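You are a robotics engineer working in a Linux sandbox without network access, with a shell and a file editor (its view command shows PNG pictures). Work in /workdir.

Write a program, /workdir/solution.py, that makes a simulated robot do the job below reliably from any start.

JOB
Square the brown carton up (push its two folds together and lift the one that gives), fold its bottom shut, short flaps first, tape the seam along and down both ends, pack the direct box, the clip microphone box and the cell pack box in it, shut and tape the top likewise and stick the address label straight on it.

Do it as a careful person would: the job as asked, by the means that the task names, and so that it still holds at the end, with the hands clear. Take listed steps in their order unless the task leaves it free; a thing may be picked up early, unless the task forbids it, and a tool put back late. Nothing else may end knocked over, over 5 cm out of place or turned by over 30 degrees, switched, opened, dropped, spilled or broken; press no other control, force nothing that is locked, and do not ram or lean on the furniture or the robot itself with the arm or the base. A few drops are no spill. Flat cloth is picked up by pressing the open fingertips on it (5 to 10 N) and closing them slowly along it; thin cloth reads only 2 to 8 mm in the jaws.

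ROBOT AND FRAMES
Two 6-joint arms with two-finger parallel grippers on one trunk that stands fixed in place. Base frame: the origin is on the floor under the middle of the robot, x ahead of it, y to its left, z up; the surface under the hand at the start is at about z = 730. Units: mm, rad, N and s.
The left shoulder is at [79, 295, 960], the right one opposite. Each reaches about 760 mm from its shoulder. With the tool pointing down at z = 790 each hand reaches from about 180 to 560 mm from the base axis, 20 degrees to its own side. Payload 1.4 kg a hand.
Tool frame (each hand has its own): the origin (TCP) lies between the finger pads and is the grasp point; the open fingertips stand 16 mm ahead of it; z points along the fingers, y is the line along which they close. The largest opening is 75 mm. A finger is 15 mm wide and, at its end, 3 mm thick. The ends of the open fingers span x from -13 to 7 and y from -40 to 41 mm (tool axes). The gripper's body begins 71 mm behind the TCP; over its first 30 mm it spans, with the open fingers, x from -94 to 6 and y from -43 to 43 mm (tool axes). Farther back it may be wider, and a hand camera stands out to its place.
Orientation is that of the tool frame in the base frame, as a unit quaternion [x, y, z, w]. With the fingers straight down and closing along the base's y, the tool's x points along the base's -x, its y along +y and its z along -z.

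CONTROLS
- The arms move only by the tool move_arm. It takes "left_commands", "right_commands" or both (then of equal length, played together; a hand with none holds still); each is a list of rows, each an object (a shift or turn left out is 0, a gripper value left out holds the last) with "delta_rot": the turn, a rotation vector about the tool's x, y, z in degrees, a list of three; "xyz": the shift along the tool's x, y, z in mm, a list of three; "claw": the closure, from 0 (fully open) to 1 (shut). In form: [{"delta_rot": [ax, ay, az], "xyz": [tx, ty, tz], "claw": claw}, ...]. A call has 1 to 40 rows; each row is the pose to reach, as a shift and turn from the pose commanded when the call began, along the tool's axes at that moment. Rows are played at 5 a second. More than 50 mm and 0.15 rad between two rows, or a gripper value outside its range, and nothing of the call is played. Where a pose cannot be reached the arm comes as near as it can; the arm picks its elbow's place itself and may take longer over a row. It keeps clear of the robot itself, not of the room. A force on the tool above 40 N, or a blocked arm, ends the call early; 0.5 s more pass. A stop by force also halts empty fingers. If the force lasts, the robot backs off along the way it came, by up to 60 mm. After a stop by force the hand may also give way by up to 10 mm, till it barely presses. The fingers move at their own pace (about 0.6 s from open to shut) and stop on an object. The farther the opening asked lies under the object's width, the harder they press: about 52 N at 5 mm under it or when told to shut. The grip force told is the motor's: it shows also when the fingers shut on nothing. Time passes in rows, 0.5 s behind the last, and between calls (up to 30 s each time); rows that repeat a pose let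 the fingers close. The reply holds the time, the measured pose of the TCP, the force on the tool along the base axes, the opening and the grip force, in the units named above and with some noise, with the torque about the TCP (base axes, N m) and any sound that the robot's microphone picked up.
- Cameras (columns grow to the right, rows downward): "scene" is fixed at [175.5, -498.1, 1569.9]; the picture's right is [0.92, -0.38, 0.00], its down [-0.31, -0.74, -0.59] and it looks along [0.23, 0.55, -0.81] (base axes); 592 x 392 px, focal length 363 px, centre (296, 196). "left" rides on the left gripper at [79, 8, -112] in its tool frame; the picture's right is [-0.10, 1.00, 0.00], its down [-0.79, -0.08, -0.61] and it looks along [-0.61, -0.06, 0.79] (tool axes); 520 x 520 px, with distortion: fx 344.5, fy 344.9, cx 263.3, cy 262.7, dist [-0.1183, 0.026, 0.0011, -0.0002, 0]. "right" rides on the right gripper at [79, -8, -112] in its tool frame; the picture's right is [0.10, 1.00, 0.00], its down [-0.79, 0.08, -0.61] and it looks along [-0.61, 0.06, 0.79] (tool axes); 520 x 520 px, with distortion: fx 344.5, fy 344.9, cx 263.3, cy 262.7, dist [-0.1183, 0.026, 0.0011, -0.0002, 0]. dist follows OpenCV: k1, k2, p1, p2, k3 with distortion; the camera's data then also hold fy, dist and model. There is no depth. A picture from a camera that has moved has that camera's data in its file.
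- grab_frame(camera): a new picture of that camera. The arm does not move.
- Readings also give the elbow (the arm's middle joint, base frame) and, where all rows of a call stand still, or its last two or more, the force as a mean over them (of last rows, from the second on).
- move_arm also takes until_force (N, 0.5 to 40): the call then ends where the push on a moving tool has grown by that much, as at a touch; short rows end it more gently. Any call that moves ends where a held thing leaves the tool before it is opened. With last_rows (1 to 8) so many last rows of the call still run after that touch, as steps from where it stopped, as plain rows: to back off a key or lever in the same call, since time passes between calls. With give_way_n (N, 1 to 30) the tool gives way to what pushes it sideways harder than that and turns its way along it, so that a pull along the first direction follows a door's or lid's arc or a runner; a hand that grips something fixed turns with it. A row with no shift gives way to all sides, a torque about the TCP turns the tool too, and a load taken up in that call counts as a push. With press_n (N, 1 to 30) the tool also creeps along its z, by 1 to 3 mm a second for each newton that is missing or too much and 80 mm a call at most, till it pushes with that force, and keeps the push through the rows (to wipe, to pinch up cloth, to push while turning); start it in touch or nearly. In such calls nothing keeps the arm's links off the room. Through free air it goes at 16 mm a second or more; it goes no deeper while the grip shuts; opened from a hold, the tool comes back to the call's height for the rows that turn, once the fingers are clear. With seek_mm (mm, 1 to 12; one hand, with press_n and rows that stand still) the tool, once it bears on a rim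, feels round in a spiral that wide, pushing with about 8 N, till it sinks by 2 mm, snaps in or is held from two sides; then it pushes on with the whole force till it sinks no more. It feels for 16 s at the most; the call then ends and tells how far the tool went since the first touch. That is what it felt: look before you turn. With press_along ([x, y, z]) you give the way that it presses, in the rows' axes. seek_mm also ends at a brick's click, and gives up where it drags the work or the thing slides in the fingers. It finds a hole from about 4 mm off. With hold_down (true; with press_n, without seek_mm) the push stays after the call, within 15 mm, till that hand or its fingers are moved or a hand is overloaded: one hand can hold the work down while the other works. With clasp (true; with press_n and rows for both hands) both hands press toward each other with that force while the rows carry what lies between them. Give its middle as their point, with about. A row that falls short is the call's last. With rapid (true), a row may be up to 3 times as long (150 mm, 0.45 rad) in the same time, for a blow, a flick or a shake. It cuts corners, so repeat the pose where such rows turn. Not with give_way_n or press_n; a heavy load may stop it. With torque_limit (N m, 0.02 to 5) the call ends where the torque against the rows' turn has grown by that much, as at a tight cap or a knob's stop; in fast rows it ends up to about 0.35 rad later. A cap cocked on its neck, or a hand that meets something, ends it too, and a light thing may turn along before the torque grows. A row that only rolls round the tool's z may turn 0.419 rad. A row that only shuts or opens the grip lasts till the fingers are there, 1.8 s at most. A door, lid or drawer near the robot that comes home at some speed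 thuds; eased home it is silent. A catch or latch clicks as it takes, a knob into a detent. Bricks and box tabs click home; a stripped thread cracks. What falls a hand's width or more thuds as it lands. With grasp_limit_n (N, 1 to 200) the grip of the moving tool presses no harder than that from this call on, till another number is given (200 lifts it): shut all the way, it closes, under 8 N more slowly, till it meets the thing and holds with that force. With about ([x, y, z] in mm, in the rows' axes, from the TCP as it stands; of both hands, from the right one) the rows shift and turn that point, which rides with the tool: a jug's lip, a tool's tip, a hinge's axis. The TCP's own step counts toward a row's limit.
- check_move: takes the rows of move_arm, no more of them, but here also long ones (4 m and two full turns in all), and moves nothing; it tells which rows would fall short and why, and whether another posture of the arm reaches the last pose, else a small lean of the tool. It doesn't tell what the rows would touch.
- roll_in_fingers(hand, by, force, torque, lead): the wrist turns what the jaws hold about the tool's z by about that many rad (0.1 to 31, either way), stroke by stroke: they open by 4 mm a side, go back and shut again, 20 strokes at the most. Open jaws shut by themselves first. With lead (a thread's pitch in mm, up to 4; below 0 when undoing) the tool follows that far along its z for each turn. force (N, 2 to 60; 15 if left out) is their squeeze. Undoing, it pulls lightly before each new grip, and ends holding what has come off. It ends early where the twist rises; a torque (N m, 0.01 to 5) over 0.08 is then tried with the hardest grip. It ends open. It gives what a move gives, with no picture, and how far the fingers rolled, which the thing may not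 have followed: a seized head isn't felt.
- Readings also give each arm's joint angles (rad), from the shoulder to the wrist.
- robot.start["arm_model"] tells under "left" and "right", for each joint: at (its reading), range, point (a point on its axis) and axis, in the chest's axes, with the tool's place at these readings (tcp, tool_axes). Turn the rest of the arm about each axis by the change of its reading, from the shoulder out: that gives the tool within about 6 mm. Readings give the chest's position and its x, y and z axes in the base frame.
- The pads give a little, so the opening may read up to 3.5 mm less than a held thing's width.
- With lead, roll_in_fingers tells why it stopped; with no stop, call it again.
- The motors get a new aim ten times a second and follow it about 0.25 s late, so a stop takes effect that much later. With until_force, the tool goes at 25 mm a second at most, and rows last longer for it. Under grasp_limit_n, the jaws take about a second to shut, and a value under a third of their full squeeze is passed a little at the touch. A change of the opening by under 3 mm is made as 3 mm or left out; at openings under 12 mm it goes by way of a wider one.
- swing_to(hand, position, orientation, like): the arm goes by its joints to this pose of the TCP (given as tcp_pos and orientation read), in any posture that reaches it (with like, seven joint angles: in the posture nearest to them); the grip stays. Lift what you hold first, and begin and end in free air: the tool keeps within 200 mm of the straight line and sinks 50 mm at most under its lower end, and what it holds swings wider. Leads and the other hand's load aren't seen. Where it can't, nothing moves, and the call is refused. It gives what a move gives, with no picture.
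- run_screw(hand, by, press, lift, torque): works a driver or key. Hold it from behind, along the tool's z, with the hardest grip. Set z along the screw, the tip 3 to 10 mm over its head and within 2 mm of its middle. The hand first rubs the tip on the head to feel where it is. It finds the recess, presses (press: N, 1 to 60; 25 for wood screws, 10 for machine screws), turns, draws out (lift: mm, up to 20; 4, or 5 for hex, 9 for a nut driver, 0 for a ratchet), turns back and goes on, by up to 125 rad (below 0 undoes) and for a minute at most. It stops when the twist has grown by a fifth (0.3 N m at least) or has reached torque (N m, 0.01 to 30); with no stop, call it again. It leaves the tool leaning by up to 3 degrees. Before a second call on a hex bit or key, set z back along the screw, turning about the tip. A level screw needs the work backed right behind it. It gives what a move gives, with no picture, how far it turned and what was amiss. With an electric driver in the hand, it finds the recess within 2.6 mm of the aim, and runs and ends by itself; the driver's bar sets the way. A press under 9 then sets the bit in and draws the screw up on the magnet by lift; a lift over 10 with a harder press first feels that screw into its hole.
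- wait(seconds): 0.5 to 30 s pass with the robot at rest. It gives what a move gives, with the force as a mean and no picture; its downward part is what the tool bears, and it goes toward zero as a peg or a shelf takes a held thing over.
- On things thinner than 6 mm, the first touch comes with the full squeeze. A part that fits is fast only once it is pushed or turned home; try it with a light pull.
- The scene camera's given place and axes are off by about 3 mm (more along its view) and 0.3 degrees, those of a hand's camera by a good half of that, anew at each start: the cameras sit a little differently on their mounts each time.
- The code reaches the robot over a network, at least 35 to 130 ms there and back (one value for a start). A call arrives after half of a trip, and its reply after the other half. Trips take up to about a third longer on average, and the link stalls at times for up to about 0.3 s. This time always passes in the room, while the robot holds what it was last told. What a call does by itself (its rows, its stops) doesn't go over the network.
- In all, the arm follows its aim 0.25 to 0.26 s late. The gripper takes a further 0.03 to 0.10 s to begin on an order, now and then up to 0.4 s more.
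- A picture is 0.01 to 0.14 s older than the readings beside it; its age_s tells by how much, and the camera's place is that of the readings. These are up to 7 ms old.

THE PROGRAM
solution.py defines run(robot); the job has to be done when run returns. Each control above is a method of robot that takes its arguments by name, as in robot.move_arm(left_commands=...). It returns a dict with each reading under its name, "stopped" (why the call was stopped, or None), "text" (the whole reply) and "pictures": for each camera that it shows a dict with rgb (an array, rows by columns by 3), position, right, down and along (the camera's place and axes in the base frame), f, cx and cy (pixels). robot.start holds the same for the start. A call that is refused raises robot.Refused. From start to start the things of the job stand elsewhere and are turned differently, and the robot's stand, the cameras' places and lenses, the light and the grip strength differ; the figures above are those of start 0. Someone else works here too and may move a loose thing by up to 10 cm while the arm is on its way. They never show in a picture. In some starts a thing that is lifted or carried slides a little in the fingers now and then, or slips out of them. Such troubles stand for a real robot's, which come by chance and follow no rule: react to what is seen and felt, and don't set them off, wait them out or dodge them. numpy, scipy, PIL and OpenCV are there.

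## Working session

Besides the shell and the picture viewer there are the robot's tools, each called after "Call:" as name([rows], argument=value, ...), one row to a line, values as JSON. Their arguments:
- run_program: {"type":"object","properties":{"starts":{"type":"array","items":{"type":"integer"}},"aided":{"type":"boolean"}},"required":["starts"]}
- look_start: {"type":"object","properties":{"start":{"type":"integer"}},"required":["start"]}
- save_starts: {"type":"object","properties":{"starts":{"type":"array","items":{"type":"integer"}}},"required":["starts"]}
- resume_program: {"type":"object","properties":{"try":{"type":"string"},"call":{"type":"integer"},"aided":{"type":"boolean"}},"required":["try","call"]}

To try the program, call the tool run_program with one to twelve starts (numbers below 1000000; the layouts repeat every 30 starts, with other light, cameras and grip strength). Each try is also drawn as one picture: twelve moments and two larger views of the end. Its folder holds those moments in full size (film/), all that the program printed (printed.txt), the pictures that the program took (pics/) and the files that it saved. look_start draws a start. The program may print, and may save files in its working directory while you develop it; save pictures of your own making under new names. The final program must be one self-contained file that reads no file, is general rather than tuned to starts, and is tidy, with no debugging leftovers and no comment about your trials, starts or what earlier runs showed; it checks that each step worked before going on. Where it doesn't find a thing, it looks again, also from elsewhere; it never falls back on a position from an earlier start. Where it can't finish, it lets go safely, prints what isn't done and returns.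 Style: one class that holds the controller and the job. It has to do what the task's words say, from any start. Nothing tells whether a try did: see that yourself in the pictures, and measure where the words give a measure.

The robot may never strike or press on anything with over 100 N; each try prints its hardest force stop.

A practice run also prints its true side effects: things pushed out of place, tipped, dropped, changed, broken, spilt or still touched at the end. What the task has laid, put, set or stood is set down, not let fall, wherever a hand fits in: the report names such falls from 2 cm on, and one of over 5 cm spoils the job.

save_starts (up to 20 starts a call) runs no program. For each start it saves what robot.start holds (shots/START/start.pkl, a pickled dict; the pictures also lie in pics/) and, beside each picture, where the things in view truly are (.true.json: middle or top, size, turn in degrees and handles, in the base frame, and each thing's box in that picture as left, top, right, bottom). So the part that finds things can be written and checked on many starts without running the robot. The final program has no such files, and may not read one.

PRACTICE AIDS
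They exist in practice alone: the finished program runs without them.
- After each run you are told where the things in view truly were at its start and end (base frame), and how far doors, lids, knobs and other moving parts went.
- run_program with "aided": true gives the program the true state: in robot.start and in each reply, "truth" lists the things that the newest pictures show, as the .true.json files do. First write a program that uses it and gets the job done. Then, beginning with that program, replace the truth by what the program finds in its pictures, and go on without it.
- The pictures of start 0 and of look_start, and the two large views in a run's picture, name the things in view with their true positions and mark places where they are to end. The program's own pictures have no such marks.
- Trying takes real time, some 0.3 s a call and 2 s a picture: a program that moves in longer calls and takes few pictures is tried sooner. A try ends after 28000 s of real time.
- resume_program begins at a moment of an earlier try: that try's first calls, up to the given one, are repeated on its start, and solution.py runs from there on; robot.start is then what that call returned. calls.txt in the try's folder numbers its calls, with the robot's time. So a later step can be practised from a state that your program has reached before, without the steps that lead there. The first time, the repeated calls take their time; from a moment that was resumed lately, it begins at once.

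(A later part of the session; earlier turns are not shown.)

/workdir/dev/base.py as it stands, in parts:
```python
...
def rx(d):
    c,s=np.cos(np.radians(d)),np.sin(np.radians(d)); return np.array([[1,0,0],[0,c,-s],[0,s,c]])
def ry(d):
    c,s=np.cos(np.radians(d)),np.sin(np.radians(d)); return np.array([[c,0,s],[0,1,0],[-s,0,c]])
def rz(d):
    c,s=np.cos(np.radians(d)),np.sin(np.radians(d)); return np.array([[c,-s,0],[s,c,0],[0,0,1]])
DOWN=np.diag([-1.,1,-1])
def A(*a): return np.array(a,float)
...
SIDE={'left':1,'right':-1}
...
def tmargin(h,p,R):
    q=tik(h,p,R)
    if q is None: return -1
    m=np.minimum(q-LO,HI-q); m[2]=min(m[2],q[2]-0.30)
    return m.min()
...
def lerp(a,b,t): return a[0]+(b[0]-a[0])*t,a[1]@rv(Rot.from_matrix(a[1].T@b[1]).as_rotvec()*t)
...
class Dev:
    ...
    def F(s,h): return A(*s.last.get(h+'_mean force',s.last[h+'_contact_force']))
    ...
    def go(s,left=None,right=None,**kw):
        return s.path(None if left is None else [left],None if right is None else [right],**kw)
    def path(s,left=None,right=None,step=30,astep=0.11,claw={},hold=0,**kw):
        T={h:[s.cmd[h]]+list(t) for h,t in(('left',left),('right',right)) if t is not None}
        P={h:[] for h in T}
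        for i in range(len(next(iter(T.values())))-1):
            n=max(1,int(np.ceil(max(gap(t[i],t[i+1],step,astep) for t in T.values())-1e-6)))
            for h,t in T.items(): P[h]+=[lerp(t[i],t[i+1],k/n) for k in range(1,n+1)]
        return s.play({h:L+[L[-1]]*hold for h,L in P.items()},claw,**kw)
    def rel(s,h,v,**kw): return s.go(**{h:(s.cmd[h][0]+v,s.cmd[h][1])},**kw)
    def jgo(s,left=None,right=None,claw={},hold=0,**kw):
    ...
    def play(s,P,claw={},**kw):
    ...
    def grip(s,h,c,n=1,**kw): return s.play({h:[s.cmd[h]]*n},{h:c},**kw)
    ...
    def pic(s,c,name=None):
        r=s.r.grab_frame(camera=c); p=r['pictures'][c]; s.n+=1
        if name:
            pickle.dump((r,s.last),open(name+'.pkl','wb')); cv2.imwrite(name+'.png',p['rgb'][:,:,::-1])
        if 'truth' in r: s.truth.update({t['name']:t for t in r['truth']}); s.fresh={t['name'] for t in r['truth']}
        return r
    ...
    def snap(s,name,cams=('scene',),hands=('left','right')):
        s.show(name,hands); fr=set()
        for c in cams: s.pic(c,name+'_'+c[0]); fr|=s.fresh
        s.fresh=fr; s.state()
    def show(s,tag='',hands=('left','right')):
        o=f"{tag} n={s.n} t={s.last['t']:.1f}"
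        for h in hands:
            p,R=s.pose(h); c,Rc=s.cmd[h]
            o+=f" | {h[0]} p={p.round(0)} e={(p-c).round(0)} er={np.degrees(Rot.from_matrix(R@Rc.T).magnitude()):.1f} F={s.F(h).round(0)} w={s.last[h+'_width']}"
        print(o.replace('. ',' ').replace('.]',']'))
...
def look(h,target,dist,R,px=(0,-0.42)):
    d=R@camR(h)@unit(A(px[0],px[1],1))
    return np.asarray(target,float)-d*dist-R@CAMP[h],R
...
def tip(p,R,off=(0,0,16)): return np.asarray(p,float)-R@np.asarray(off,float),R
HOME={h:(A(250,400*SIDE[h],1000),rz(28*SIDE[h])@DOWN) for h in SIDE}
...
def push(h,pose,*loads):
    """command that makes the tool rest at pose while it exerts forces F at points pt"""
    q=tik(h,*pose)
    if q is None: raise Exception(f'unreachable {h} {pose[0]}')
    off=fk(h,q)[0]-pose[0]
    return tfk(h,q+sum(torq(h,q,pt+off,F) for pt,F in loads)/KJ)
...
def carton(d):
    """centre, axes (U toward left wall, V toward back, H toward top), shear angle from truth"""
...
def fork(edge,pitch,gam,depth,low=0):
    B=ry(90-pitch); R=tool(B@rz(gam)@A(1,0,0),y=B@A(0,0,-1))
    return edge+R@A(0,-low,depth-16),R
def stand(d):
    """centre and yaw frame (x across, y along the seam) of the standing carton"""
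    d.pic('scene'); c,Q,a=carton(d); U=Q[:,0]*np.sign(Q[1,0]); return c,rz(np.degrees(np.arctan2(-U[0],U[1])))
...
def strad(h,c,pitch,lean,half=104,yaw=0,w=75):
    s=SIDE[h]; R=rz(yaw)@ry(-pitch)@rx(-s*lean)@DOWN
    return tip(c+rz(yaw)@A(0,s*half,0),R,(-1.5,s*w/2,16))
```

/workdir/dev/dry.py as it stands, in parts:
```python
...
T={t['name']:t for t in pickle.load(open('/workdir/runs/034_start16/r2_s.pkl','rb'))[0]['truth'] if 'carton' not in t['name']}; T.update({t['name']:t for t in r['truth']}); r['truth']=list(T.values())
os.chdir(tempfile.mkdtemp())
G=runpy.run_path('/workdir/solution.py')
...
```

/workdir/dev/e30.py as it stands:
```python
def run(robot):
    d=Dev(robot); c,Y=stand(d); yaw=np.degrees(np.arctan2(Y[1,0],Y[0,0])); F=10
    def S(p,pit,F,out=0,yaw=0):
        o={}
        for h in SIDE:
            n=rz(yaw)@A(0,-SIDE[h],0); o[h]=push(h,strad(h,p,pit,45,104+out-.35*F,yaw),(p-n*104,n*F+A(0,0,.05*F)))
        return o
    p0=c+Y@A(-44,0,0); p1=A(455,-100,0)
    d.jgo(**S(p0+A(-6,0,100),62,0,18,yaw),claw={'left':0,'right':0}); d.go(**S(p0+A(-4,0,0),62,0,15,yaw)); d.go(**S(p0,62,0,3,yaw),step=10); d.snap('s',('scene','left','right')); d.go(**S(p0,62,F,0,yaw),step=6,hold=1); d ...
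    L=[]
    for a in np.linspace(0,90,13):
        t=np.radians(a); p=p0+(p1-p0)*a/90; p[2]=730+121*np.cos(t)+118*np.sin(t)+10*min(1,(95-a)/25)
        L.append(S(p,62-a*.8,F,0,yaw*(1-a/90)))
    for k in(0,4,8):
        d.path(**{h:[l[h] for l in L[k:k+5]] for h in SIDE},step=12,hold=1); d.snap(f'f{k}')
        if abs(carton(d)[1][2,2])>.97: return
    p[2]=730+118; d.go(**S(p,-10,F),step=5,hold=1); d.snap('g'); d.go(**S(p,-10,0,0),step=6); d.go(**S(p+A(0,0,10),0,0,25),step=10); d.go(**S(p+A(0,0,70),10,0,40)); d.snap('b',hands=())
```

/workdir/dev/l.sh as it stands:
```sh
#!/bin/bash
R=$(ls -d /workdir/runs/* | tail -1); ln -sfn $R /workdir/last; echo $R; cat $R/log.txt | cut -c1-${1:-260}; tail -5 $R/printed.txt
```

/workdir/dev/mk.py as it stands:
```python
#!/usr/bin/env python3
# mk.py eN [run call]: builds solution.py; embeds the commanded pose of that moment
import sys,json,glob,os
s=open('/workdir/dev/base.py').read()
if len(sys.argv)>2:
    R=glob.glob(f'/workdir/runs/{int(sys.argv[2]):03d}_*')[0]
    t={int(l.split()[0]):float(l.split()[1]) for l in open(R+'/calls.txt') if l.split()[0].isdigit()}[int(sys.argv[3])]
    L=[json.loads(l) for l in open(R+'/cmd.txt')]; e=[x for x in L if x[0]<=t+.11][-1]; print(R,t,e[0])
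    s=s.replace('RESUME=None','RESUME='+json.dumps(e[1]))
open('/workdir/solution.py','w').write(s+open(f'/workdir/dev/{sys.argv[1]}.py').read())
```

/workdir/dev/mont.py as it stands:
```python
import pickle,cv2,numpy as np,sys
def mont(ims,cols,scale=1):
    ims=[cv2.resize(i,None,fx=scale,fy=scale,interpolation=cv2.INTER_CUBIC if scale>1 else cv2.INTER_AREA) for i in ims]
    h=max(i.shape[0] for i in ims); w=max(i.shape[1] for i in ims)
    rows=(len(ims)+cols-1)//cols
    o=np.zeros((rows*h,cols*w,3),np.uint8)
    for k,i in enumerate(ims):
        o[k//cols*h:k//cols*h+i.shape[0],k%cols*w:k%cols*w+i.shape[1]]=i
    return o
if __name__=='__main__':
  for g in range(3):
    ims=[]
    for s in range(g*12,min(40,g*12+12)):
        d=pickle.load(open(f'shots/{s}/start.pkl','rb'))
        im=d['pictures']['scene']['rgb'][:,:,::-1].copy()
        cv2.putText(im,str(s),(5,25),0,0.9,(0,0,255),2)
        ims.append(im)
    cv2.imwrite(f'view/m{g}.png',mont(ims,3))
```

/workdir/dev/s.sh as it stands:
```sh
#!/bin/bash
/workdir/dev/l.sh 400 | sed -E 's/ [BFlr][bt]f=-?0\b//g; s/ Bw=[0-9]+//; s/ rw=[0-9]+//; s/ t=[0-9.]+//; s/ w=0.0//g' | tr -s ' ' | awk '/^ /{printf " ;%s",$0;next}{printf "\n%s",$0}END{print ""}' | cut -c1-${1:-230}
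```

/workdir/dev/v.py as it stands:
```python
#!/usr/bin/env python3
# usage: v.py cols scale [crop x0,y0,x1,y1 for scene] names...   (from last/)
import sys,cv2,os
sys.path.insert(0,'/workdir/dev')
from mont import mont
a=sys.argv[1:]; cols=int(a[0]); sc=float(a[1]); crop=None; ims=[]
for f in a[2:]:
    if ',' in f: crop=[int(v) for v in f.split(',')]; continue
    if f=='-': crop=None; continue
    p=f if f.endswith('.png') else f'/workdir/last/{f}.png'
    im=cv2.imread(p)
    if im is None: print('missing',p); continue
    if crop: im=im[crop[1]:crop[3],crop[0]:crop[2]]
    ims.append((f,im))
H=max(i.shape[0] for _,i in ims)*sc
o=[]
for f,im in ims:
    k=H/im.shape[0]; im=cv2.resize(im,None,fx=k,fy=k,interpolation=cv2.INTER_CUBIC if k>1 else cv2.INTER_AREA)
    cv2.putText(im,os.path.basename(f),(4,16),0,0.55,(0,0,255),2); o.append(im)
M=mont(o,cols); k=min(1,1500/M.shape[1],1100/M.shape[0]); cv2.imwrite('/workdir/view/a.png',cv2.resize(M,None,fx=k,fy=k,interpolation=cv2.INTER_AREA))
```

View /workdir/view/a.png

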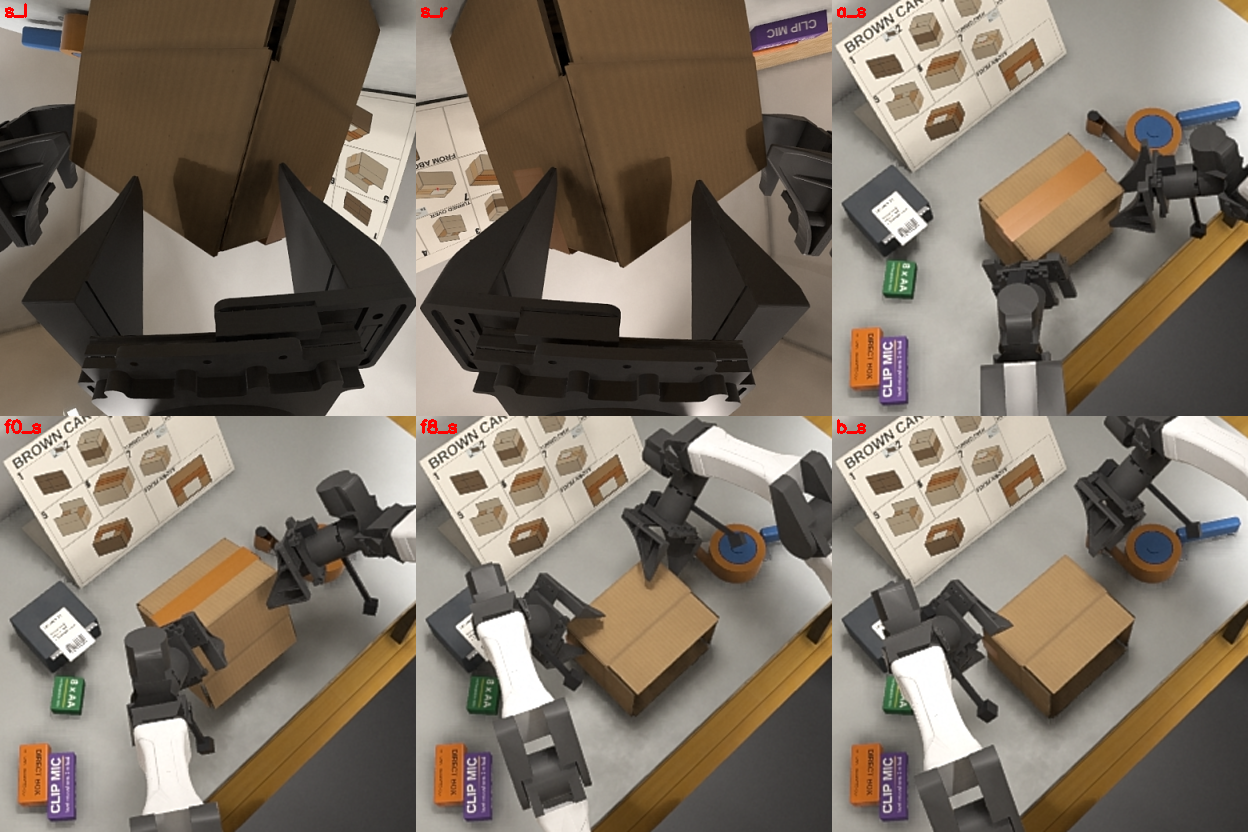

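```bash
cd /workdir
cat > dev/e31.py <<'EOF'
def run(robot):
    d=Dev(robot); d.jgo(left=HOME['left'],right=(A(380,-300,980),DOWN)); d.pic('scene'); c,Q,_=carton(d)
    def E(a,c): return c+ry(a)@A(-121,0,72)
    piv=c+A(55,0,-74)
    def C(a): return piv-ry(a)@A(55,0,-74)
    e0=E(0,c); g=20
    d.jgo(right=(A(330,-240,950),DOWN),claw={'right':.4})
    d.jgo(right=fork(e0,58,g,-35,5))
    d.go(right=fork(e0,58,g,28,5),step=10,hold=1); d.snap('a',('scene','right'),['right'])
    d.path(right=[fork(E(a,C(a)),58,g,28,np.interp(a,(0,10),(5,18))) for a in(0,4,10,17,24,32)],step=12,hold=1); d.snap('b',('scene','right'),['right'])
    d.play({'right':[lerp(d.cmd['right'],fork(E(32,C(32)),58,g,28,0),k/5) for k in range(1,6)]},{'right':list(np.linspace(.5,1,5))},grasp_limit_n=15); d.grip('right',1,3); d.snap('c',('scene','right'),['right'])
    c1=A(410,-60,851); L=[]
    for t in np.linspace(0,1,8):
        a=32+58*t; cc=C(32)+(c1-C(32))*min(1,t*1.5); cc[2]=C(a)[2]+10*min(1,4*t)
        L.append(fork(E(a,cc),90-a,g,28))
    d.path(right=L[:4],hold=1); d.snap('d',hands=['right'])
    d.path(right=L[4:],hold=1); d.snap('e',hands=['right'])
    c1[2]=785
    d.go(right=fork(E(90,c1),0,g,28),step=4,hold=1); d.snap('f',hands=['right'])
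    d.grip('right',.6,3); p,R=d.cmd['right']; d.go(right=(p+A(0,0,60),ry(-15)@R)); d.jgo(right=(A(330,-340,990),DOWN)); d.snap('g',hands=['right'])
    tg=A(610,104,805)
    for k,R in enumerate((rz(-20)@ry(-30)@DOWN,rz(-45)@ry(-55)@DOWN)):
        d.jgo(left=look('left',tg,230,R,(0,-.35)),claw={'left':0}); d.snap(f'l{k}',('left',),())
    print(d.truth['address label'],d.truth['label feeder'])
EOF
python3 dev/mk.py e31 56 296; python3 dev/dry.py runs/056_start16/b_s.pkl
```

```text
/workdir/runs/056_start16 427.2 427.1
Btf=1 Bw=91 Fbf=90 Ftf=0 lbf=90 ltf=0 lw=89 rbf=90 rtf=0 rw=89 C[ 456 -100  804.] U[-0.01  1   -0  ] H[-1   -0.01 -0  ]
l0 n=25 t=427.1
    Btf=1 Bw=91 Fbf=90 Ftf=0 lbf=90 ltf=0 lw=89 rbf=90 rtf=0 rw=89 C[ 456 -100  804.] U[-0.01  1   -0  ] H[-1   -0.01 -0  ]
l1 n=27 t=427.1
    Btf=1 Bw=91 Fbf=90 Ftf=0 lbf=90 ltf=0 lw=89 rbf=90 rtf=0 rw=89 C[ 456 -100  804.] U[-0.01  1   -0  ] H[-1   -0.01 -0  ]

[(289, "print(d.truth['address label'],d.truth['label feeder'])")]
DRY FAIL KeyError('label feeder')
```

Call:
resume_program(try="056_start16", call=296, aided=true)

```text
start 16: the program ran to its end; ended at 463 s after 28 calls; force stops 0; side effects: none; picture: runs/057_start16/film.png
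truly, at the start (base frame, mm): brown carton middle [438.0, -86.0, 732.0], turned -90.0 degrees; direct box middle [439.0, 210.0, 748.0], turned 133.0 degrees; brown carton inside top [393.0, -86.0, 803.0], turned -90.0 degrees; clip microphone box middle [405.0, 83.0, 746.0], turned -1.0 degrees; cell pack box middle [526.0, 56.0, 745.0], turned -176.0 degrees; address label middle [621.0, 104.0, 805.0], turned -90.0 degrees; brown carton front bottom flap middle [352.0, -86.0, 732.0], turned to 0.0 degrees (shut 90.0, open 0.0); brown carton left bottom flap middle [356.0, -56.0, 738.0], turned to 0.0 degrees (shut 90.0, open 0.0); brown carton back bottom flap middle [352.0, -226.0, 741.0], turned to 0.0 degrees (shut 90.0, open 0.0); brown carton left wall middle [438.0, -56.0, 738.0], turned to 2.0 degrees (shut 90.0, open 0.0); brown carton back wall middle [438.0, -226.0, 741.0], turned to 178.0 degrees (shut 90.0, open 0.0); brown carton left top flap middle [520.0, -56.0, 738.0], turned to 0.0 degrees (shut 90.0, open 0.0); brown carton front top flap middle [524.0, -86.0, 732.0], turned to 0.0 degrees (shut 90.0, open 0.0); brown carton back top flap middle [524.0, -226.0, 741.0], turned to 0.0 degrees (shut 90.0, open 0.0); blue tape gun middle [462.0, -472.0, 759.0], turned 10.0 degrees; label feeder middle [659.0, 104.0, 767.0], turned -90.0 degrees
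truly, at the end (base frame, mm): brown carton middle [485.0, -55.0, 782.0], turned -90.0 degrees; direct box middle [476.0, 301.0, 748.0], turned 141.0 degrees; brown carton inside top [414.0, -56.0, 738.0], turned -90.0 degrees; clip microphone box middle [429.0, 279.0, 746.0], turned -39.0 degrees; cell pack box middle [551.0, 170.0, 745.0], turned 134.0 degrees; address label middle [621.0, 104.0, 805.0], turned -90.0 degrees; label feeder middle [659.0, 104.0, 767.0], turned -90.0 degrees; brown carton left top flap middle [413.0, 45.0, 865.0], turned to 0.0 degrees (shut 90.0, open 0.0); brown carton left wall middle [413.0, 45.0, 782.0], turned to 88.8 degrees (shut 90.0, open 0.0); brown carton front top flap middle [486.0, -55.0, 869.0], turned to -0.8 degrees (shut 90.0, open 0.0); brown carton right top flap middle [414.0, -159.0, 865.0], turned to 0.0 degrees (shut 90.0, open 0.0); brown carton left bottom flap middle [414.0, 9.0, 736.0], turned to 89.9 degrees (shut 90.0, open 0.0); blue tape gun middle [429.0, -411.0, 759.0], turned 60.0 degrees; brown carton front bottom flap middle [450.0, -55.0, 732.0], turned to 90.2 degrees (shut 90.0, open 0.0); brown carton right wall middle [414.0, -159.0, 782.0], turned to 88.8 degrees (shut 90.0, open 0.0); brown carton back top flap middle [342.0, -59.0, 869.0], turned to 1.2 degrees (shut 90.0, open 0.0)
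truly, parts that move: brown carton front bottom flap turns from 90 (shut) to 0 (open) degrees: 0 at the start, 0 to 90.2 on the way, 90.2 at the end; brown carton left bottom flap turns from 90 (shut) to 0 (open) degrees: 0 at the start, 0 to 90 on the way, 89.9 at the end; brown carton back bottom flap turns from 90 (shut) to 0 (open) degrees: 0 at the start, 0 to 90.3 on the way, 90.3 at the end; brown carton left wall turns from 90 (shut) to 0 (open) degrees: 2 at the start, 2 to 88.8 on the way, 88.8 at the end; brown carton back wall turns from 90 (shut) to 0 (open) degrees: 178 at the start, 91.2 to 178 on the way, 91.2 at the end; brown carton left top flap turns from 90 (shut) to 0 (open) degrees: 0 at the start, 0 to 0 on the way, 0 at the end; brown carton front top flap turns from 90 (shut) to 0 (open) degrees: 0 at the start, -1.4 to 1.5 on the way, -0.8 at the end; brown carton back top flap turns from 90 (shut) to 0 (open) degrees: 0 at the start, 0 to 1.4 on the way, 1.2 at the end
```

```bash
cd /workdir; dev/l.sh >/dev/null; dev/s.sh 400 | sed -E 's/ [BFlr]bf=-?[0-9]+//g; s/ lw=[0-9]+//'; tail -1 last/calls.txt; python3 dev/v.py 3 1 l0_l l1_l 150,60,450,360 g_s
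```

```text
/workdir/runs/057_start16
a n=5 | r p=[346 -96 874] e=[-1 -1 1] er=0.4 F=[-1 -1 1] w=44.9 ; Btf=1 Ftf=1 C[458 -98 803.] U[ 0 1 -0.] H[-1 0 0.]
b n=8 | r p=[457 -96 956] e=[-1 -1 1] er=0.4 F=[-1 -1 0] w=44.9 ; Btf=1 C[503 -98 819.] U[ 0.01 1 -0 ] H[-0.85 0.01 0.52]
c n=12 | r p=[447 -96 938] e=[-2 -1 -3] er=0.7 F=[-0 -0 -0] w=2.9 ; Btf=1 C[497 -98 820.] U[-0.02 1 -0 ] H[-0.85 -0.01 0.53]
d n=15 | r p=[441 -71 957] e=[-2 -1 -0] er=0.4 F=[-2 -1 -1] w=2.9 ; Btf=1 C[437 -72 830.] U[-0.01 1 0.01] H[-0.56 -0.01 0.83]
e n=17 | r p=[482 -56 904] e=[0 0 0] er=0.5 F=[-4 -2 -2] w=2.9 ; Btf=1 Ftf=-1 C[412 -57 798.] U[-0 1 0.01] H[-0.05 -0.01 1 ]
f n=19 | r p=[482 -56 895] e=[0 0 1] er=0.5 F=[-1 1 -0] w=2.9 ; Btf=1 Ftf=-1 C[413 -58 788.] U[-0 1 0.01] H[-0.05 -0.01 1 ]
g n=23 | r p=[ 331 -341 990] e=[ 1 -1 0] er=0.3 F=[1 0 0] w=30.0 ; Btf=1 Ftf=-1 C[413 -57 782.] U[-0.01 1 -0 ] H[0 0 1.]
l0 n=25 ; Btf=1 Ftf=-1 C[414 -57 782.] U[-0.01 1 0 ] H[-0.01 -0 1 ]
l1 n=27 ; Btf=1 Ftf=-1 C[414 -57 782.] U[-0.01 1 0 ] H[-0.01 -0 1 ]
{'name': 'address label', 'centre': [621.0, 104.0, 805.0], 'size': [56.0, 90.0, 0.0], 'yaw': -90.0, 'tilt': 0, 'foot_top_z': [804.0, 806.0]} {'name': 'label feeder', 'centre': [659.0, 104.0, 767.0], 'size': [120.0, 118.0, 75.0], 'yaw': -90.0, 'tilt': 0, 'foot_top_z': [730.0, 805.0]}
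324 463.0 s grab_frame
```

View /workdir/view/a.png

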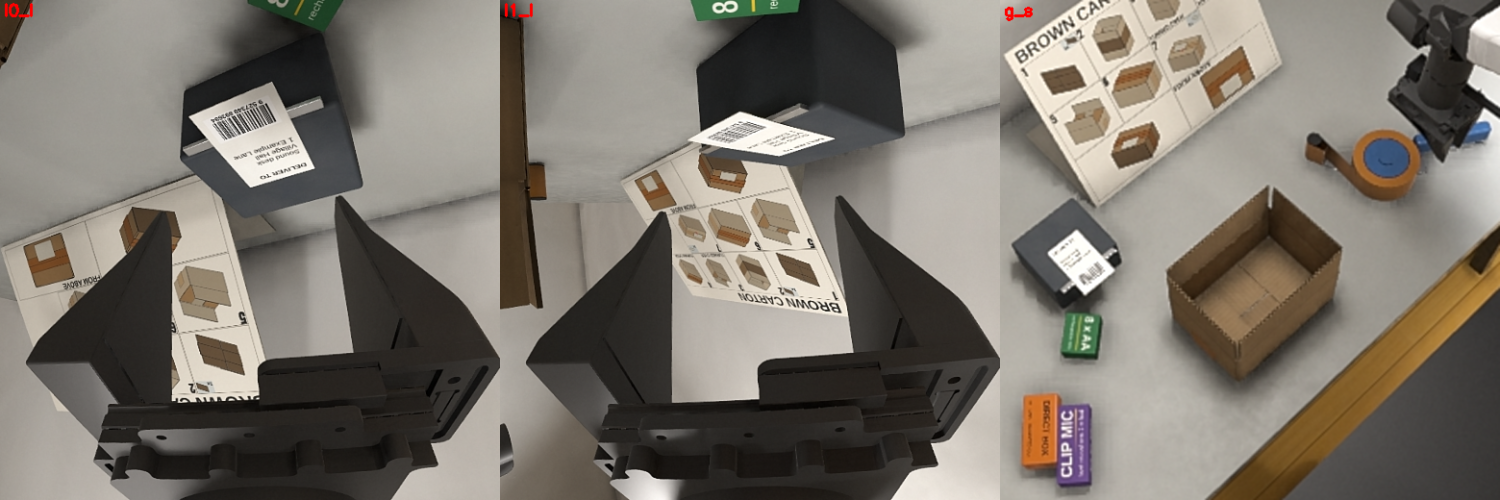

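```bash
cd /workdir
cat >> dev/base.py <<'EOF'
def yawof(Y): return np.degrees(np.arctan2(Y[1,0],Y[0,0]))
def slide(d,c1,yaw1,z=812,F=8):
    c,Y=stand(d); yaw=yawof(Y)
    def S(c,yaw,F,out=0,up=0):
        o={}; p=A(c[0],c[1],z+up)+rz(yaw)@A(-44,0,0)
        for h in SIDE:
            n=rz(yaw)@A(0,-SIDE[h],0); o[h]=push(h,strad(h,p,52,42,104+out-.35*F,yaw),(p-n*104,n*F))
        return o
    d.jgo(**S(c,yaw,0,18,130),claw={'left':0,'right':0}); d.go(**S(c,yaw,0,15)); d.go(**S(c,yaw,0,3),step=10); d.go(**S(c,yaw,F),step=6,hold=1)
    d.go(**S(c1,yaw1,F),step=15,hold=1); d.go(**S(c1,yaw1,0),step=6); d.go(**S(c1,yaw1,0,15)); d.go(**S(c1,yaw1,0,18,130))
EOF
cat > dev/e32.py <<'EOF'
DIM={'direct box':(100,50,36),'clip microphone box':(110,44,32),'cell pack box':(52,62,30)}
def grasp(c,az,name,off,th,up=0):
    """az: azimuth of the camera side; tip 12 below the top"""
    R=rz(az-90)@rx(th)@rz(-90)@DOWN
    return tip(c+rz(az)@A(off,0,0)+A(0,0,DIM[name][2]-14+up),R,(-1.5,0,16))
def pick(d,name,off,th,az=None):
    t=d.truth[name]; c=A(*t['centre'][:2],730); y=t['yaw']+(90 if name[1]=='e' else 0)
    az=max((y,y+180),key=lambda a:tmargin('left',*grasp(c,a,name,off,th))) if az is None else az
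    w=DIM[name][1]
    d.jgo(left=grasp(c,az,name,off,th,70),claw={'left':max(0,1-(w+16)/75)}); d.go(left=grasp(c,az,name,off,th),step=15,hold=2); f0=d.F('left')
    d.grip('left',1,3,grasp_limit_n=18); d.go(left=grasp(c,az,name,off,th,80),step=15,hold=3); d.show(name,['left'])
def put(d,name,c,az,off,th,high=195):
    w=DIM[name][1]
    d.go(left=(A(*d.cmd['left'][0][:2],730+high),d.cmd['left'][1])); d.jgo(left=grasp(c,az,name,off,th,high-15),hold=1); d.pic('left',name[:2]+'0_l')
    r=d.go(left=grasp(c,az,name,off,th,12),step=15,hold=2); d.snap(name[:2]+'1',('scene','left'),['left']); d.go(left=grasp(c,az,name,off,th,-1),step=5,hold=2)
    d.grip('left',1-(w+8)/75,3); d.snap(name[:2]+'2',('scene',),['left']); print(d.truth[name]['centre'],d.truth[name]['yaw'])
def run(robot):
    d=Dev(robot); d.jgo(left=(A(330,300,980),DOWN)); d.pic('scene')
    n='clip microphone box'; pick(d,n,45,0,141); P=lambda u:grasp(A(340,310,730),100,n,45,0,u); d.go(left=P(40)); d.go(left=P(-1),step=8,hold=1); d.grip('left',.15,2); d.go(left=P(80))
    slide(d,A(415,35,0),0); d.jgo(right=(A(330,-340,990),DOWN)); c,Y=stand(d); d.snap('s'); az=90+yawof(Y); f=A(c[0],c[1],738)
    n='direct box'; pick(d,n,38,10); put(d,n,f+Y@A(-5,-20,0),az,38,10)
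    def N(x,z,lean): return tip(f+Y@A(x,15,z),Y@ry(lean)@rx(10)@rz(-90)@DOWN,(-1.5,0,16))
    d.go(left=N(-3,55,0)); d.grip('left',1,2); d.go(left=N(30,50,-12)); d.go(left=N(30,24,-12),step=10); d.go(left=N(-16,24,8),step=10,hold=1); d.snap('n',('scene','left'),['left']); print(d.truth[n]['centre'],d.truth[n]['yaw'])
    d.go(left=N(0,50,0)); d.go(left=N(0,200,0))
    c,Y=stand(d); az=90+yawof(Y); f=A(c[0],c[1],738)
    n='clip microphone box'; pick(d,n,44,10); put(d,n,f+Y@A(13,-26,0),az,44,10); d.rel('left',A(0,0,180))
    c,Y=stand(d); az=90+yawof(Y); f=A(c[0],c[1],738)
    n='cell pack box'; pick(d,n,-10,25); put(d,n,f+Y@A(0,65,0),az,-10,25); d.rel('left',A(0,0,180))
    d.jgo(left=HOME['left']); d.snap('e')
    for n in DIM: print(d.truth[n]['centre'],d.truth[n]['yaw'],d.truth[n].get('tilt'))
EOF
python3 dev/mk.py e32 57 324; python3 dev/dry.py runs/057_start16/g_s.pkl
```

```text
/workdir/runs/057_start16 463.0 463.0
icrophone box n=6 t=457.7 | l p=[393 308 844] e=[-0 -0  0] er=0.0 F=[0 1 0] w=75.0
s n=21 t=457.7 | l p=[341 140 964] e=[-0  0 -0] er=0.0 F=[0 1 0] w=75.0 | r p=[ 330 -340  990] e=[0 0 0] er=0.0 F=[1 0 0] w=30.0
    Bbf=90 Btf=1 Bw=91 Fbf=90 Ftf=-1 ltf=0 rbf=90 rtf=0 rw=89 C[413 -57 782.] U[-0.01  1   -0  ] H[0 0 1.]
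direct box n=26 t=457.7 | l p=[447 324 848] e=[-0 -0 -0] er=0.0 F=[0 1 0] w=75.0

[(296, "n='direct box'; pick(d,n,38,10); put(d,n,f+Y@A(-5,-20,0),az,38,10)"), (289, "d.go(left=(A(*d.cmd['left'][0][:2],730+high),d.cmd['left'][1])); d.jgo(left=grasp(c,az,name,off,th,high-15),ho")]
DRY FAIL Exception('unreachable left [408.38 -40.74 956.02] None')
```

```bash
cd /workdir; python3 - <<'EOF'
s=open('dev/e32.py').read()
a=s.index("    d.go(left=(A(*d.cmd"); b=s.index("    r=d.go(left=grasp(c,az,name,off,th,12)")
s=s[:a]+"    p,R=grasp(c,az,name,off,th,0); hi=(A(c[0],c[1]+off,965),rx(-th-8)@R); d.jgo(left=(A(350,230,965),hi[1])); d.go(left=hi,hold=1); d.pic('left',name[:2]+'0_l'); d.go(left=grasp(c,az,name,off,th,95))\n"+s[b:]
s=s.replace("d.rel('left',A(0,0,180))","up(d)").replace("d.go(left=N(0,200,0))","up(d)").replace("def run","def up(d):\n    d.rel('left',A(0,0,90 if d.cmd['left'][0][2]<790 else 60)); p=d.cmd['left'][0]; d.go(left=(A(p[0],p[1],945),rx(-10)@rz(-90)@DOWN)); d.jgo(left=(A(350,230,945),rx(-10)@rz(-90)@DOWN))\ndef run")
open('dev/e32.py','w').write(s)
s=open('dev/dry.py').read()
s=s.replace("os.chdir(","if len(sys.argv)>2:\n    sh=np.array([float(v) for v in sys.argv[2].split(',')])\n    for t in r['truth']:\n        if 'brown' in t['name']:\n            for k in('centre','pivot'):\n                if k in t: t[k]=list(t[k]+sh)\nos.chdir(")
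open('dev/dry.py','w').write(s)
EOF
python3 dev/mk.py e32 57 324; python3 dev/dry.py runs/057_start16/g_s.pkl 2,92,0
```

```text
/workdir/runs/057_start16 463.0 463.0
dry ok
```

Call:
resume_program(try="057_start16", call=324, aided=true)

```text
start 16: the program ran to its end; ended at 591 s after 85 calls; force stops 2, the hardest at 58 N; side effects: post di was dropped, not set down; direct box was let fall 24 cm into its place; picture: runs/058_start16/film.png
truly, at the start (base frame, mm): brown carton middle [438.0, -86.0, 732.0], turned -90.0 degrees; direct box middle [439.0, 210.0, 748.0], turned 133.0 degrees; brown carton inside top [393.0, -86.0, 803.0], turned -90.0 degrees; clip microphone box middle [405.0, 83.0, 746.0], turned -1.0 degrees; cell pack box middle [526.0, 56.0, 745.0], turned -176.0 degrees; address label middle [621.0, 104.0, 805.0], turned -90.0 degrees; brown carton front bottom flap middle [352.0, -86.0, 732.0], turned to 0.0 degrees (shut 90.0, open 0.0); brown carton left bottom flap middle [356.0, -56.0, 738.0], turned to 0.0 degrees (shut 90.0, open 0.0); brown carton back bottom flap middle [352.0, -226.0, 741.0], turned to 0.0 degrees (shut 90.0, open 0.0); brown carton left wall middle [438.0, -56.0, 738.0], turned to 2.0 degrees (shut 90.0, open 0.0); brown carton back wall middle [438.0, -226.0, 741.0], turned to 178.0 degrees (shut 90.0, open 0.0); brown carton left top flap middle [520.0, -56.0, 738.0], turned to 0.0 degrees (shut 90.0, open 0.0); brown carton front top flap middle [524.0, -86.0, 732.0], turned to 0.0 degrees (shut 90.0, open 0.0); brown carton back top flap middle [524.0, -226.0, 741.0], turned to 0.0 degrees (shut 90.0, open 0.0); blue tape gun middle [462.0, -472.0, 759.0], turned 10.0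 degrees; label feeder middle [659.0, 104.0, 767.0], turned -90.0 degrees
truly, at the end (base frame, mm): brown carton middle [327.0, 380.0, 782.0], turned 8.0 degrees; direct box middle [363.0, 286.0, 755.0], turned 166.0 degrees; brown carton inside top [338.0, 309.0, 738.0], turned 8.0 degrees; clip microphone box middle [361.0, 339.0, 753.0], turned -8.0 degrees; cell pack box middle [551.0, 170.0, 745.0], turned 134.0 degrees; address label middle [621.0, 104.0, 805.0], turned -90.0 degrees; brown carton front top flap middle [325.0, 399.0, 863.0], turned to -33.6 degrees (shut 90.0, open 0.0); brown carton left top flap middle [235.0, 293.0, 865.0], turned to 0.2 degrees (shut 90.0, open 0.0); brown carton back top flap middle [344.0, 236.0, 869.0], turned to -0.5 degrees (shut 90.0, open 0.0); brown carton left wall middle [235.0, 293.0, 782.0], turned to 91.9 degrees (shut 90.0, open 0.0); brown carton right top flap middle [441.0, 324.0, 864.0], turned to -8.0 degrees (shut 90.0, open 0.0); blue tape gun middle [429.0, -411.0, 759.0], turned 60.0 degrees; brown carton left bottom flap middle [270.0, 297.0, 735.0], turned to 89.7 degrees (shut 90.0, open 0.0); brown carton front bottom flap middle [333.0, 344.0, 732.0], turned to 90.0 degrees (shut 90.0, open 0.0); brown carton back wall middle [344.0, 237.0, 782.0], turned to 88.1 degrees (shut 90.0, open 0.0); brown carton right wall middle [436.0, 323.0, 782.0], turned to 91.9 degrees (shut 90.0, open 0.0)
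truly, parts that move: brown carton front bottom flap turns from 90 (shut) to 0 (open) degrees: 0 at the start, 0 to 90.2 on the way, 90 at the end; brown carton left bottom flap turns from 90 (shut) to 0 (open) degrees: 0 at the start, 0 to 89.9 on the way, 89.7 at the end; brown carton back bottom flap turns from 90 (shut) to 0 (open) degrees: 0 at the start, 0 to 90.3 on the way, 90 at the end; brown carton left wall turns from 90 (shut) to 0 (open) degrees: 2 at the start, 2 to 91.9 on the way, 91.9 at the end; brown carton back wall turns from 90 (shut) to 0 (open) degrees: 178 at the start, 88.1 to 178 on the way, 88.1 at the end; brown carton left top flap turns from 90 (shut) to 0 (open) degrees: 0 at the start, -1.3 to 0.2 on the way, 0.2 at the end; brown carton front top flap turns from 90 (shut) to 0 (open) degrees: 0 at the start, -72.2 to 7.6 on the way, -33.6 at the end; brown carton back top flap turns from 90 (shut) to 0 (open) degrees: 0 at the start, -0.5 to 1.4 on the way, -0.5 at the end
```

```bash
cd /workdir; dev/l.sh >/dev/null; dev/s.sh 300 | sed -E 's/ [BFlr]bf=-?[0-9]+//g; s/ lw=[0-9]+//'; tail -1 last/calls.txt; python3 dev/v.py 3 1.2 130,110,380,360 di1_s n_s cl1_s ce1_s e_s - ce0_l
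```

```text
/workdir/runs/058_start16
clip microphone box n=6 | l p=[392 309 844] e=[-1 1 0] er=0.2 F=[ 0 0 -2] w=43.0
s n=21 | l p=[341 142 962] e=[ 0 2 -2] er=0.3 F=[ 1 -1 -1] w=75.0 | r p=[ 329 -339 991] e=[-1 1 1] er=0.3 F=[-2 -0 -1] w=75.0 ; Btf=1 Ftf=-1 C[417 36 782.] U[0.01 1 0 ] H[-0 -0 1.]
direct box n=26 | l p=[448 324 846] e=[-0 -0 -2] er=0.2 F=[-0 -0 -4] w=49.8
di1 n=31 | l p=[412 53 787] e=[-0 -1 -1] er=0.6 F=[ 1 -1 -2] w=49.8 ; Btf=1 Ftf=-1 C[417 36 782.] U[ 0.01 1 -0 ] H[0 0 1.]
EXTRA {'the left forearm leant on something, up to 4 N': ''}
EXTRA {'the left forearm leant on something, up to 5 N': ''}
di2 n=35 | l p=[414 53 777] e=[ 2 -0 2] er=0.6 F=[-1 1 1] w=58.0 ; Btf=1 Ftf=-1 C[417 36 782.] U[ 0.01 1 -0 ] H[0 0 1.]
[414.0, 19.0, 755.0] 90.0
EXTRA {'the left forearm leant on something, up to 7 N': ''}
n n=41 | l p=[409 48 782] e=[ 6 -3 4] er=1.9 F=[ 2 -2 3] ; Btf=1 Ftf=-1 C[417 36 782.] U[ 0 1 -0.] H[0 0 1.]
[388.0, 11.0, 755.0] 106.0
EXTRA {'the left forearm leant on something, up to 7 N': ''}
clip microphone box n=52 | l p=[334 353 843] e=[ 1 1 -1] er=0.2 F=[ 1 -0 -2] w=43.0
cl1 n=57 | l p=[432 55 786] e=[2 3 2] er=0.6 F=[0 1 1] w=43.0 ; Btf=1 Ftf=-1 rtf=-1 C[417 36 782.] U[0 1 0.] H[ 0 -0 1.]
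EXTRA {'the left forearm leant on something, up to 8 N': ''}
EXTRA {'the left forearm leant on something, up to 11 N': ''}
cl2 n=61 | l p=[436 49 775] e=[ 7 -3 4] er=2.3 F=[-1 0 2] w=51.8 ; Btf=1 Ftf=-1 C[418 35 784.] U[0.01 1 0.01] H[ 0 -0.01 1 ]
[439.0, -4.0, 754.0] -90.0
EXTRA {'the left forearm leant on something, up to 11 N': ''}
STOP stopped in row 8 (left hand): the force on the tool passed its limit at 58 N (the readings
STOP stopped in row 4 (left hand): the force on the tool passed its limit at 58 N (the readings
cell pack box n=70 | l p=[548 161 846] e=[8 2 4] er=2.8 F=[4 1 6]
EXTRA {'the left forearm leant on something, up to 21 N': ''}
ce1 n=75 | l p=[423 74 790] e=[ 4 -11 9] er=3.4 F=[-4 2 10] ; Btf=1 Ftf=-35 rtf=-6 C[398 31 782.] U[0.14 0.99 0 ] H[ 0 -0 1.]
EXTRA {'the left forearm leant on something, up to 22 N': ''}
EXTRA {'the left forearm leant on something, up to 9 N': ''}
ce2 n=79 | l p=[414 81 771] e=[-5 -4 3] er=4.0 F=[-6 2 11] w=53.6 ; Btf=1 Ftf=-46 rtf=-10 C[396 21 784.] U[0.1 0.99 0.01] H[ 0 -0.01 1 ]
[551.0, 170.0, 745.0] 134.0
EXTRA {'the left forearm leant on something, up to 8 N': ''}
EXTRA {'the left forearm leant on something, up to 8 N': ''} ; heard thud, thud 590.9
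EXTRA {'the left forearm leant on something, up to 6 N': ''}
e n=84 | l p=[251 401 999] e=[ 1 1 -1] er=1.7 F=[ 1 0 -2] w=70.0 | r p=[ 329 -338 991] e=[-1 2 1] er=0.3 F=[-1 0 0] w=75.0 ; Ftf=-34 rtf=-8 C[335 308 782.] U[-0.99 -0.15 0 ] H[ 0 -0 1.]
[363.0, 286.0, 755.0] 166.0 3
[361.0, 339.0, 753.0] -8.0 3
[551.0, 170.0, 745.0] 134.0 0
409 590.9 s grab_frame
```

View /workdir/view/a.png

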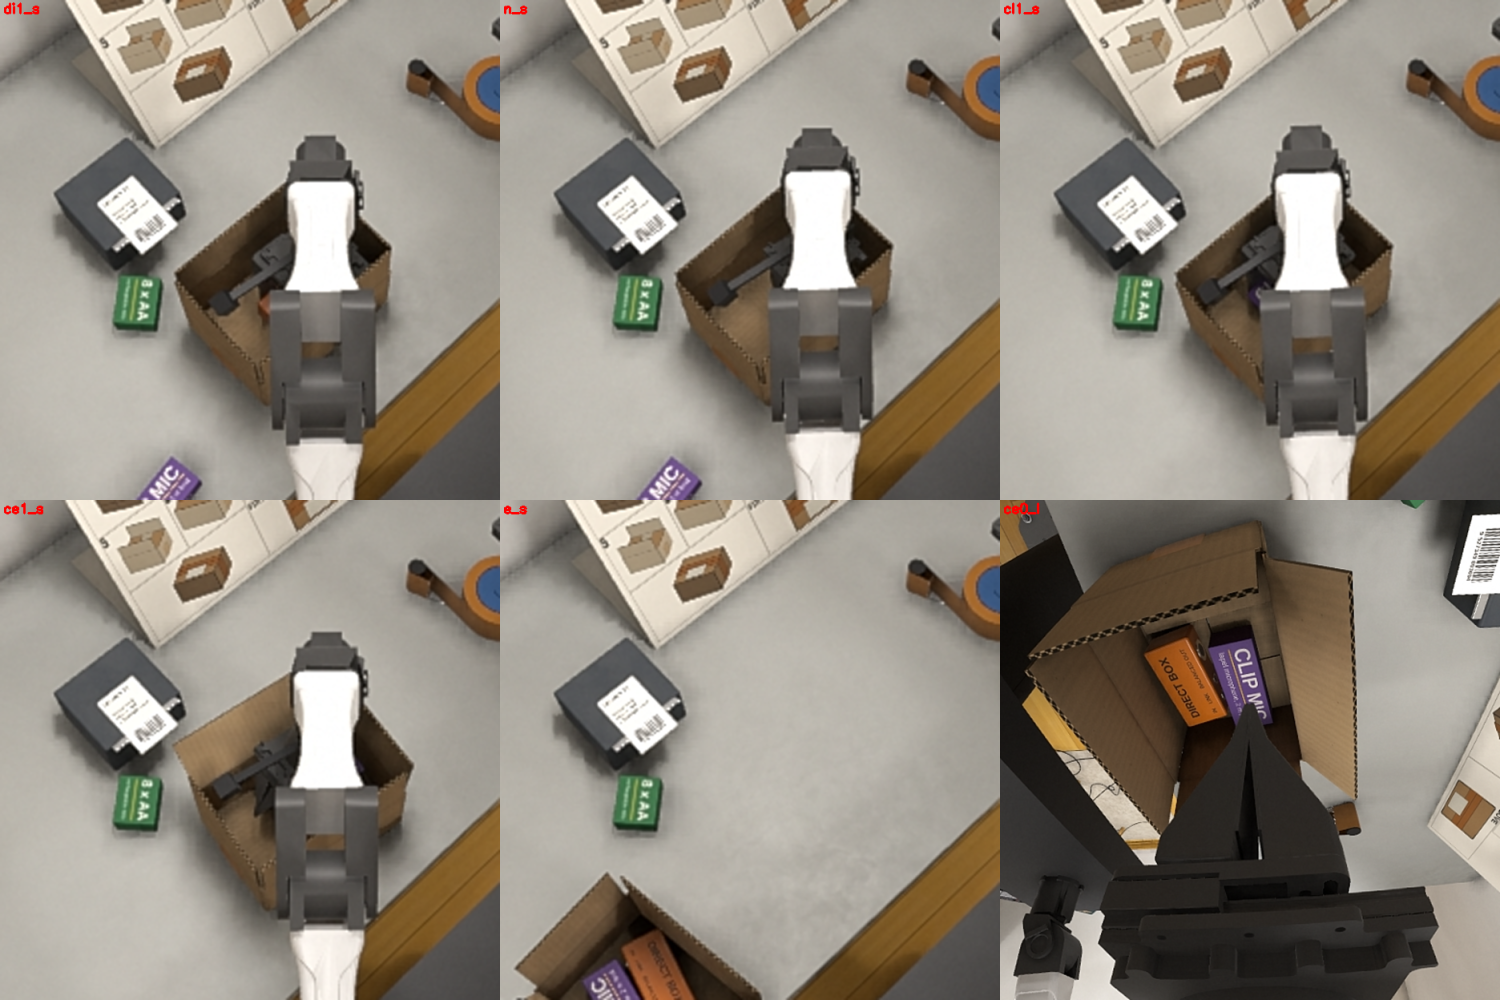

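```bash
cd /workdir
cat >> dev/base.py <<'EOF'
DIM={'direct box':(100,50,36),'clip microphone box':(110,44,32),'cell pack box':(52,62,30)}
def grasp(c,az,name,off,th=0,up=0,lean=0):
    R=rz(az-90)@ry(lean)@rx(th)@rz(-90)@DOWN
    return tip(c+rz(az)@A(off,0,0)+A(0,0,DIM[name][2]-11+up),R,(-1.5,0,16))
def pick(d,name,off,th=0,az=None):
    t=d.truth[name]; c=A(*t['centre'][:2],730); y=t['yaw']+(90 if name[1]=='e' else 0)
    az=max((y,y+180),key=lambda a:tmargin('left',*grasp(c,a,name,off,th))) if az is None else az
    w=DIM[name][1]
    d.jgo(left=grasp(c,az,name,off,th,70),claw={'left':max(0,1-(w+16)/75)}); d.go(left=grasp(c,az,name,off,th),step=15,hold=2)
    d.grip('left',1,3,grasp_limit_n=18); d.go(left=grasp(c,az,name,off,th,80),step=15,hold=3); d.show(name,['left'])
def park(d,n,c,az,off,th=0):
    P=lambda u:grasp(c,az,n,off,th,u); d.jgo(left=P(60)); d.go(left=P(-1),step=10,hold=1); d.grip('left',0,2); d.go(left=P(80))
EOF
cat > dev/e33.py <<'EOF'
def put(d,name,c,az,off,th=0,lean=0):
    w=DIM[name][1]; G=lambda u,l=lean:grasp(c,az,name,off,th,u,l)
    p,R=G(0,0); hi=(A(p[0],p[1],955),rx(-th-8)@R); d.jgo(left=(A(380,250,955),hi[1])); d.go(left=hi,hold=1); d.go(left=G(95,lean/2))
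    d.go(left=G(12),step=15,hold=2); d.show(name[:2]+'1',['left']); d.go(left=G(1),step=5,hold=2)
    d.grip('left',1-(w+8)/75,3); d.snap(name[:2]+'2',('scene',),['left']); print(d.truth[name]['centre'],d.truth[name]['yaw']); return G
def up(d):
    p,R=d.cmd['left']; d.go(left=(A(p[0],p[1],870),R)); d.go(left=(A(p[0],p[1],945),rx(-10)@rz(-90)@DOWN)); d.jgo(left=(A(380,250,945),rx(-10)@rz(-90)@DOWN))
def run(robot):
    d=Dev(robot); d.jgo(left=(A(330,300,980),DOWN)); d.pic('scene')
    n='clip microphone box'; pick(d,n,45,0,141); park(d,n,A(330,330,730),100,45)
    n='cell pack box'; pick(d,n,0,-10); park(d,n,A(400,400,730),180,0)
    slide(d,A(415,35,0),0); c,Y=stand(d)
    def O(h,a,F=0,r=55,gap=0,up=0):
        s=SIDE[h]; t=np.radians(a); al=A(0,s*np.sin(t),np.cos(t)); n=A(0,s*np.cos(t),-np.sin(t))
        p=c+Y@(A(0,s*102,47+up)+al*r-n*(2+gap)); R=Y@ry(-10)@rx(-s*np.interp(a,(0,70),(8,45)))@DOWN
        return push(h,tip(p,R,(-1.5,-s*25,16)),(p,Y@n*F))
    d.jgo(**{h:O(h,0,0,55,22,45) for h in SIDE},claw={h:1/3 for h in SIDE}); d.go(**{h:O(h,0,0,55,22) for h in SIDE}); d.go(**{h:O(h,0,0,55,2) for h in SIDE},step=8)
    d.path(**{h:[O(h,a,min(4,1+a/5)) for a in np.linspace(5,75,8)] for h in SIDE},step=10,hold=3); d.snap('o')
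    d.path(**{h:[O(h,a) for a in np.linspace(65,25,5)] for h in SIDE},step=15); d.go(**{h:O(h,25,0,100,10,20) for h in SIDE})
    d.jgo(right=(A(330,-340,990),DOWN),left=(A(380,250,955),rz(-60)@DOWN)); c,Y=stand(d); d.snap('s',hands=()); az=90+yawof(Y); f=A(c[0],c[1],738)
    n='direct box'; pick(d,n,28); G=put(d,n,f+Y@A(-7,-28,0),az,28)
    def N(x,z,lean): return tip(f+Y@A(x,-14,z),Y@ry(lean)@rx(-3)@rz(-90)@DOWN,(-1.5,0,16))
    d.go(left=G(30)); d.grip('left',1,2); d.go(left=N(28,52,-10)); d.go(left=N(28,25,-10),step=10); d.go(left=N(-17,25,6),step=10,hold=1); d.snap('n',('scene',),['left']); print(d.truth[n]['centre'],d.truth[n]['yaw'])
    d.go(left=N(0,50,0)); up(d)
    c,Y=stand(d); az=90+yawof(Y); f=A(c[0],c[1],738)
    n='clip microphone box'; pick(d,n,30); G=put(d,n,f+Y@A(20,-30,0),az,30,0,-8); d.go(left=G(40)); up(d)
    c,Y=stand(d); az=90+yawof(Y); f=A(c[0],c[1],738)
    n='cell pack box'; pick(d,n,-8,5); G=put(d,n,f+Y@A(0,63,0),az,-8,5); up(d)
    d.jgo(left=HOME['left']); d.snap('e')
    for n in DIM: print(d.truth[n]['centre'],d.truth[n]['yaw'],d.truth[n].get('tilt'))
    slide(d,A(445,-110,0),6); d.snap('f')
EOF
python3 dev/mk.py e33 57 324; python3 dev/dry.py runs/057_start16/g_s.pkl 2,92,0
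```

```text
/workdir/runs/057_start16 463.0 463.0
dry ok
```

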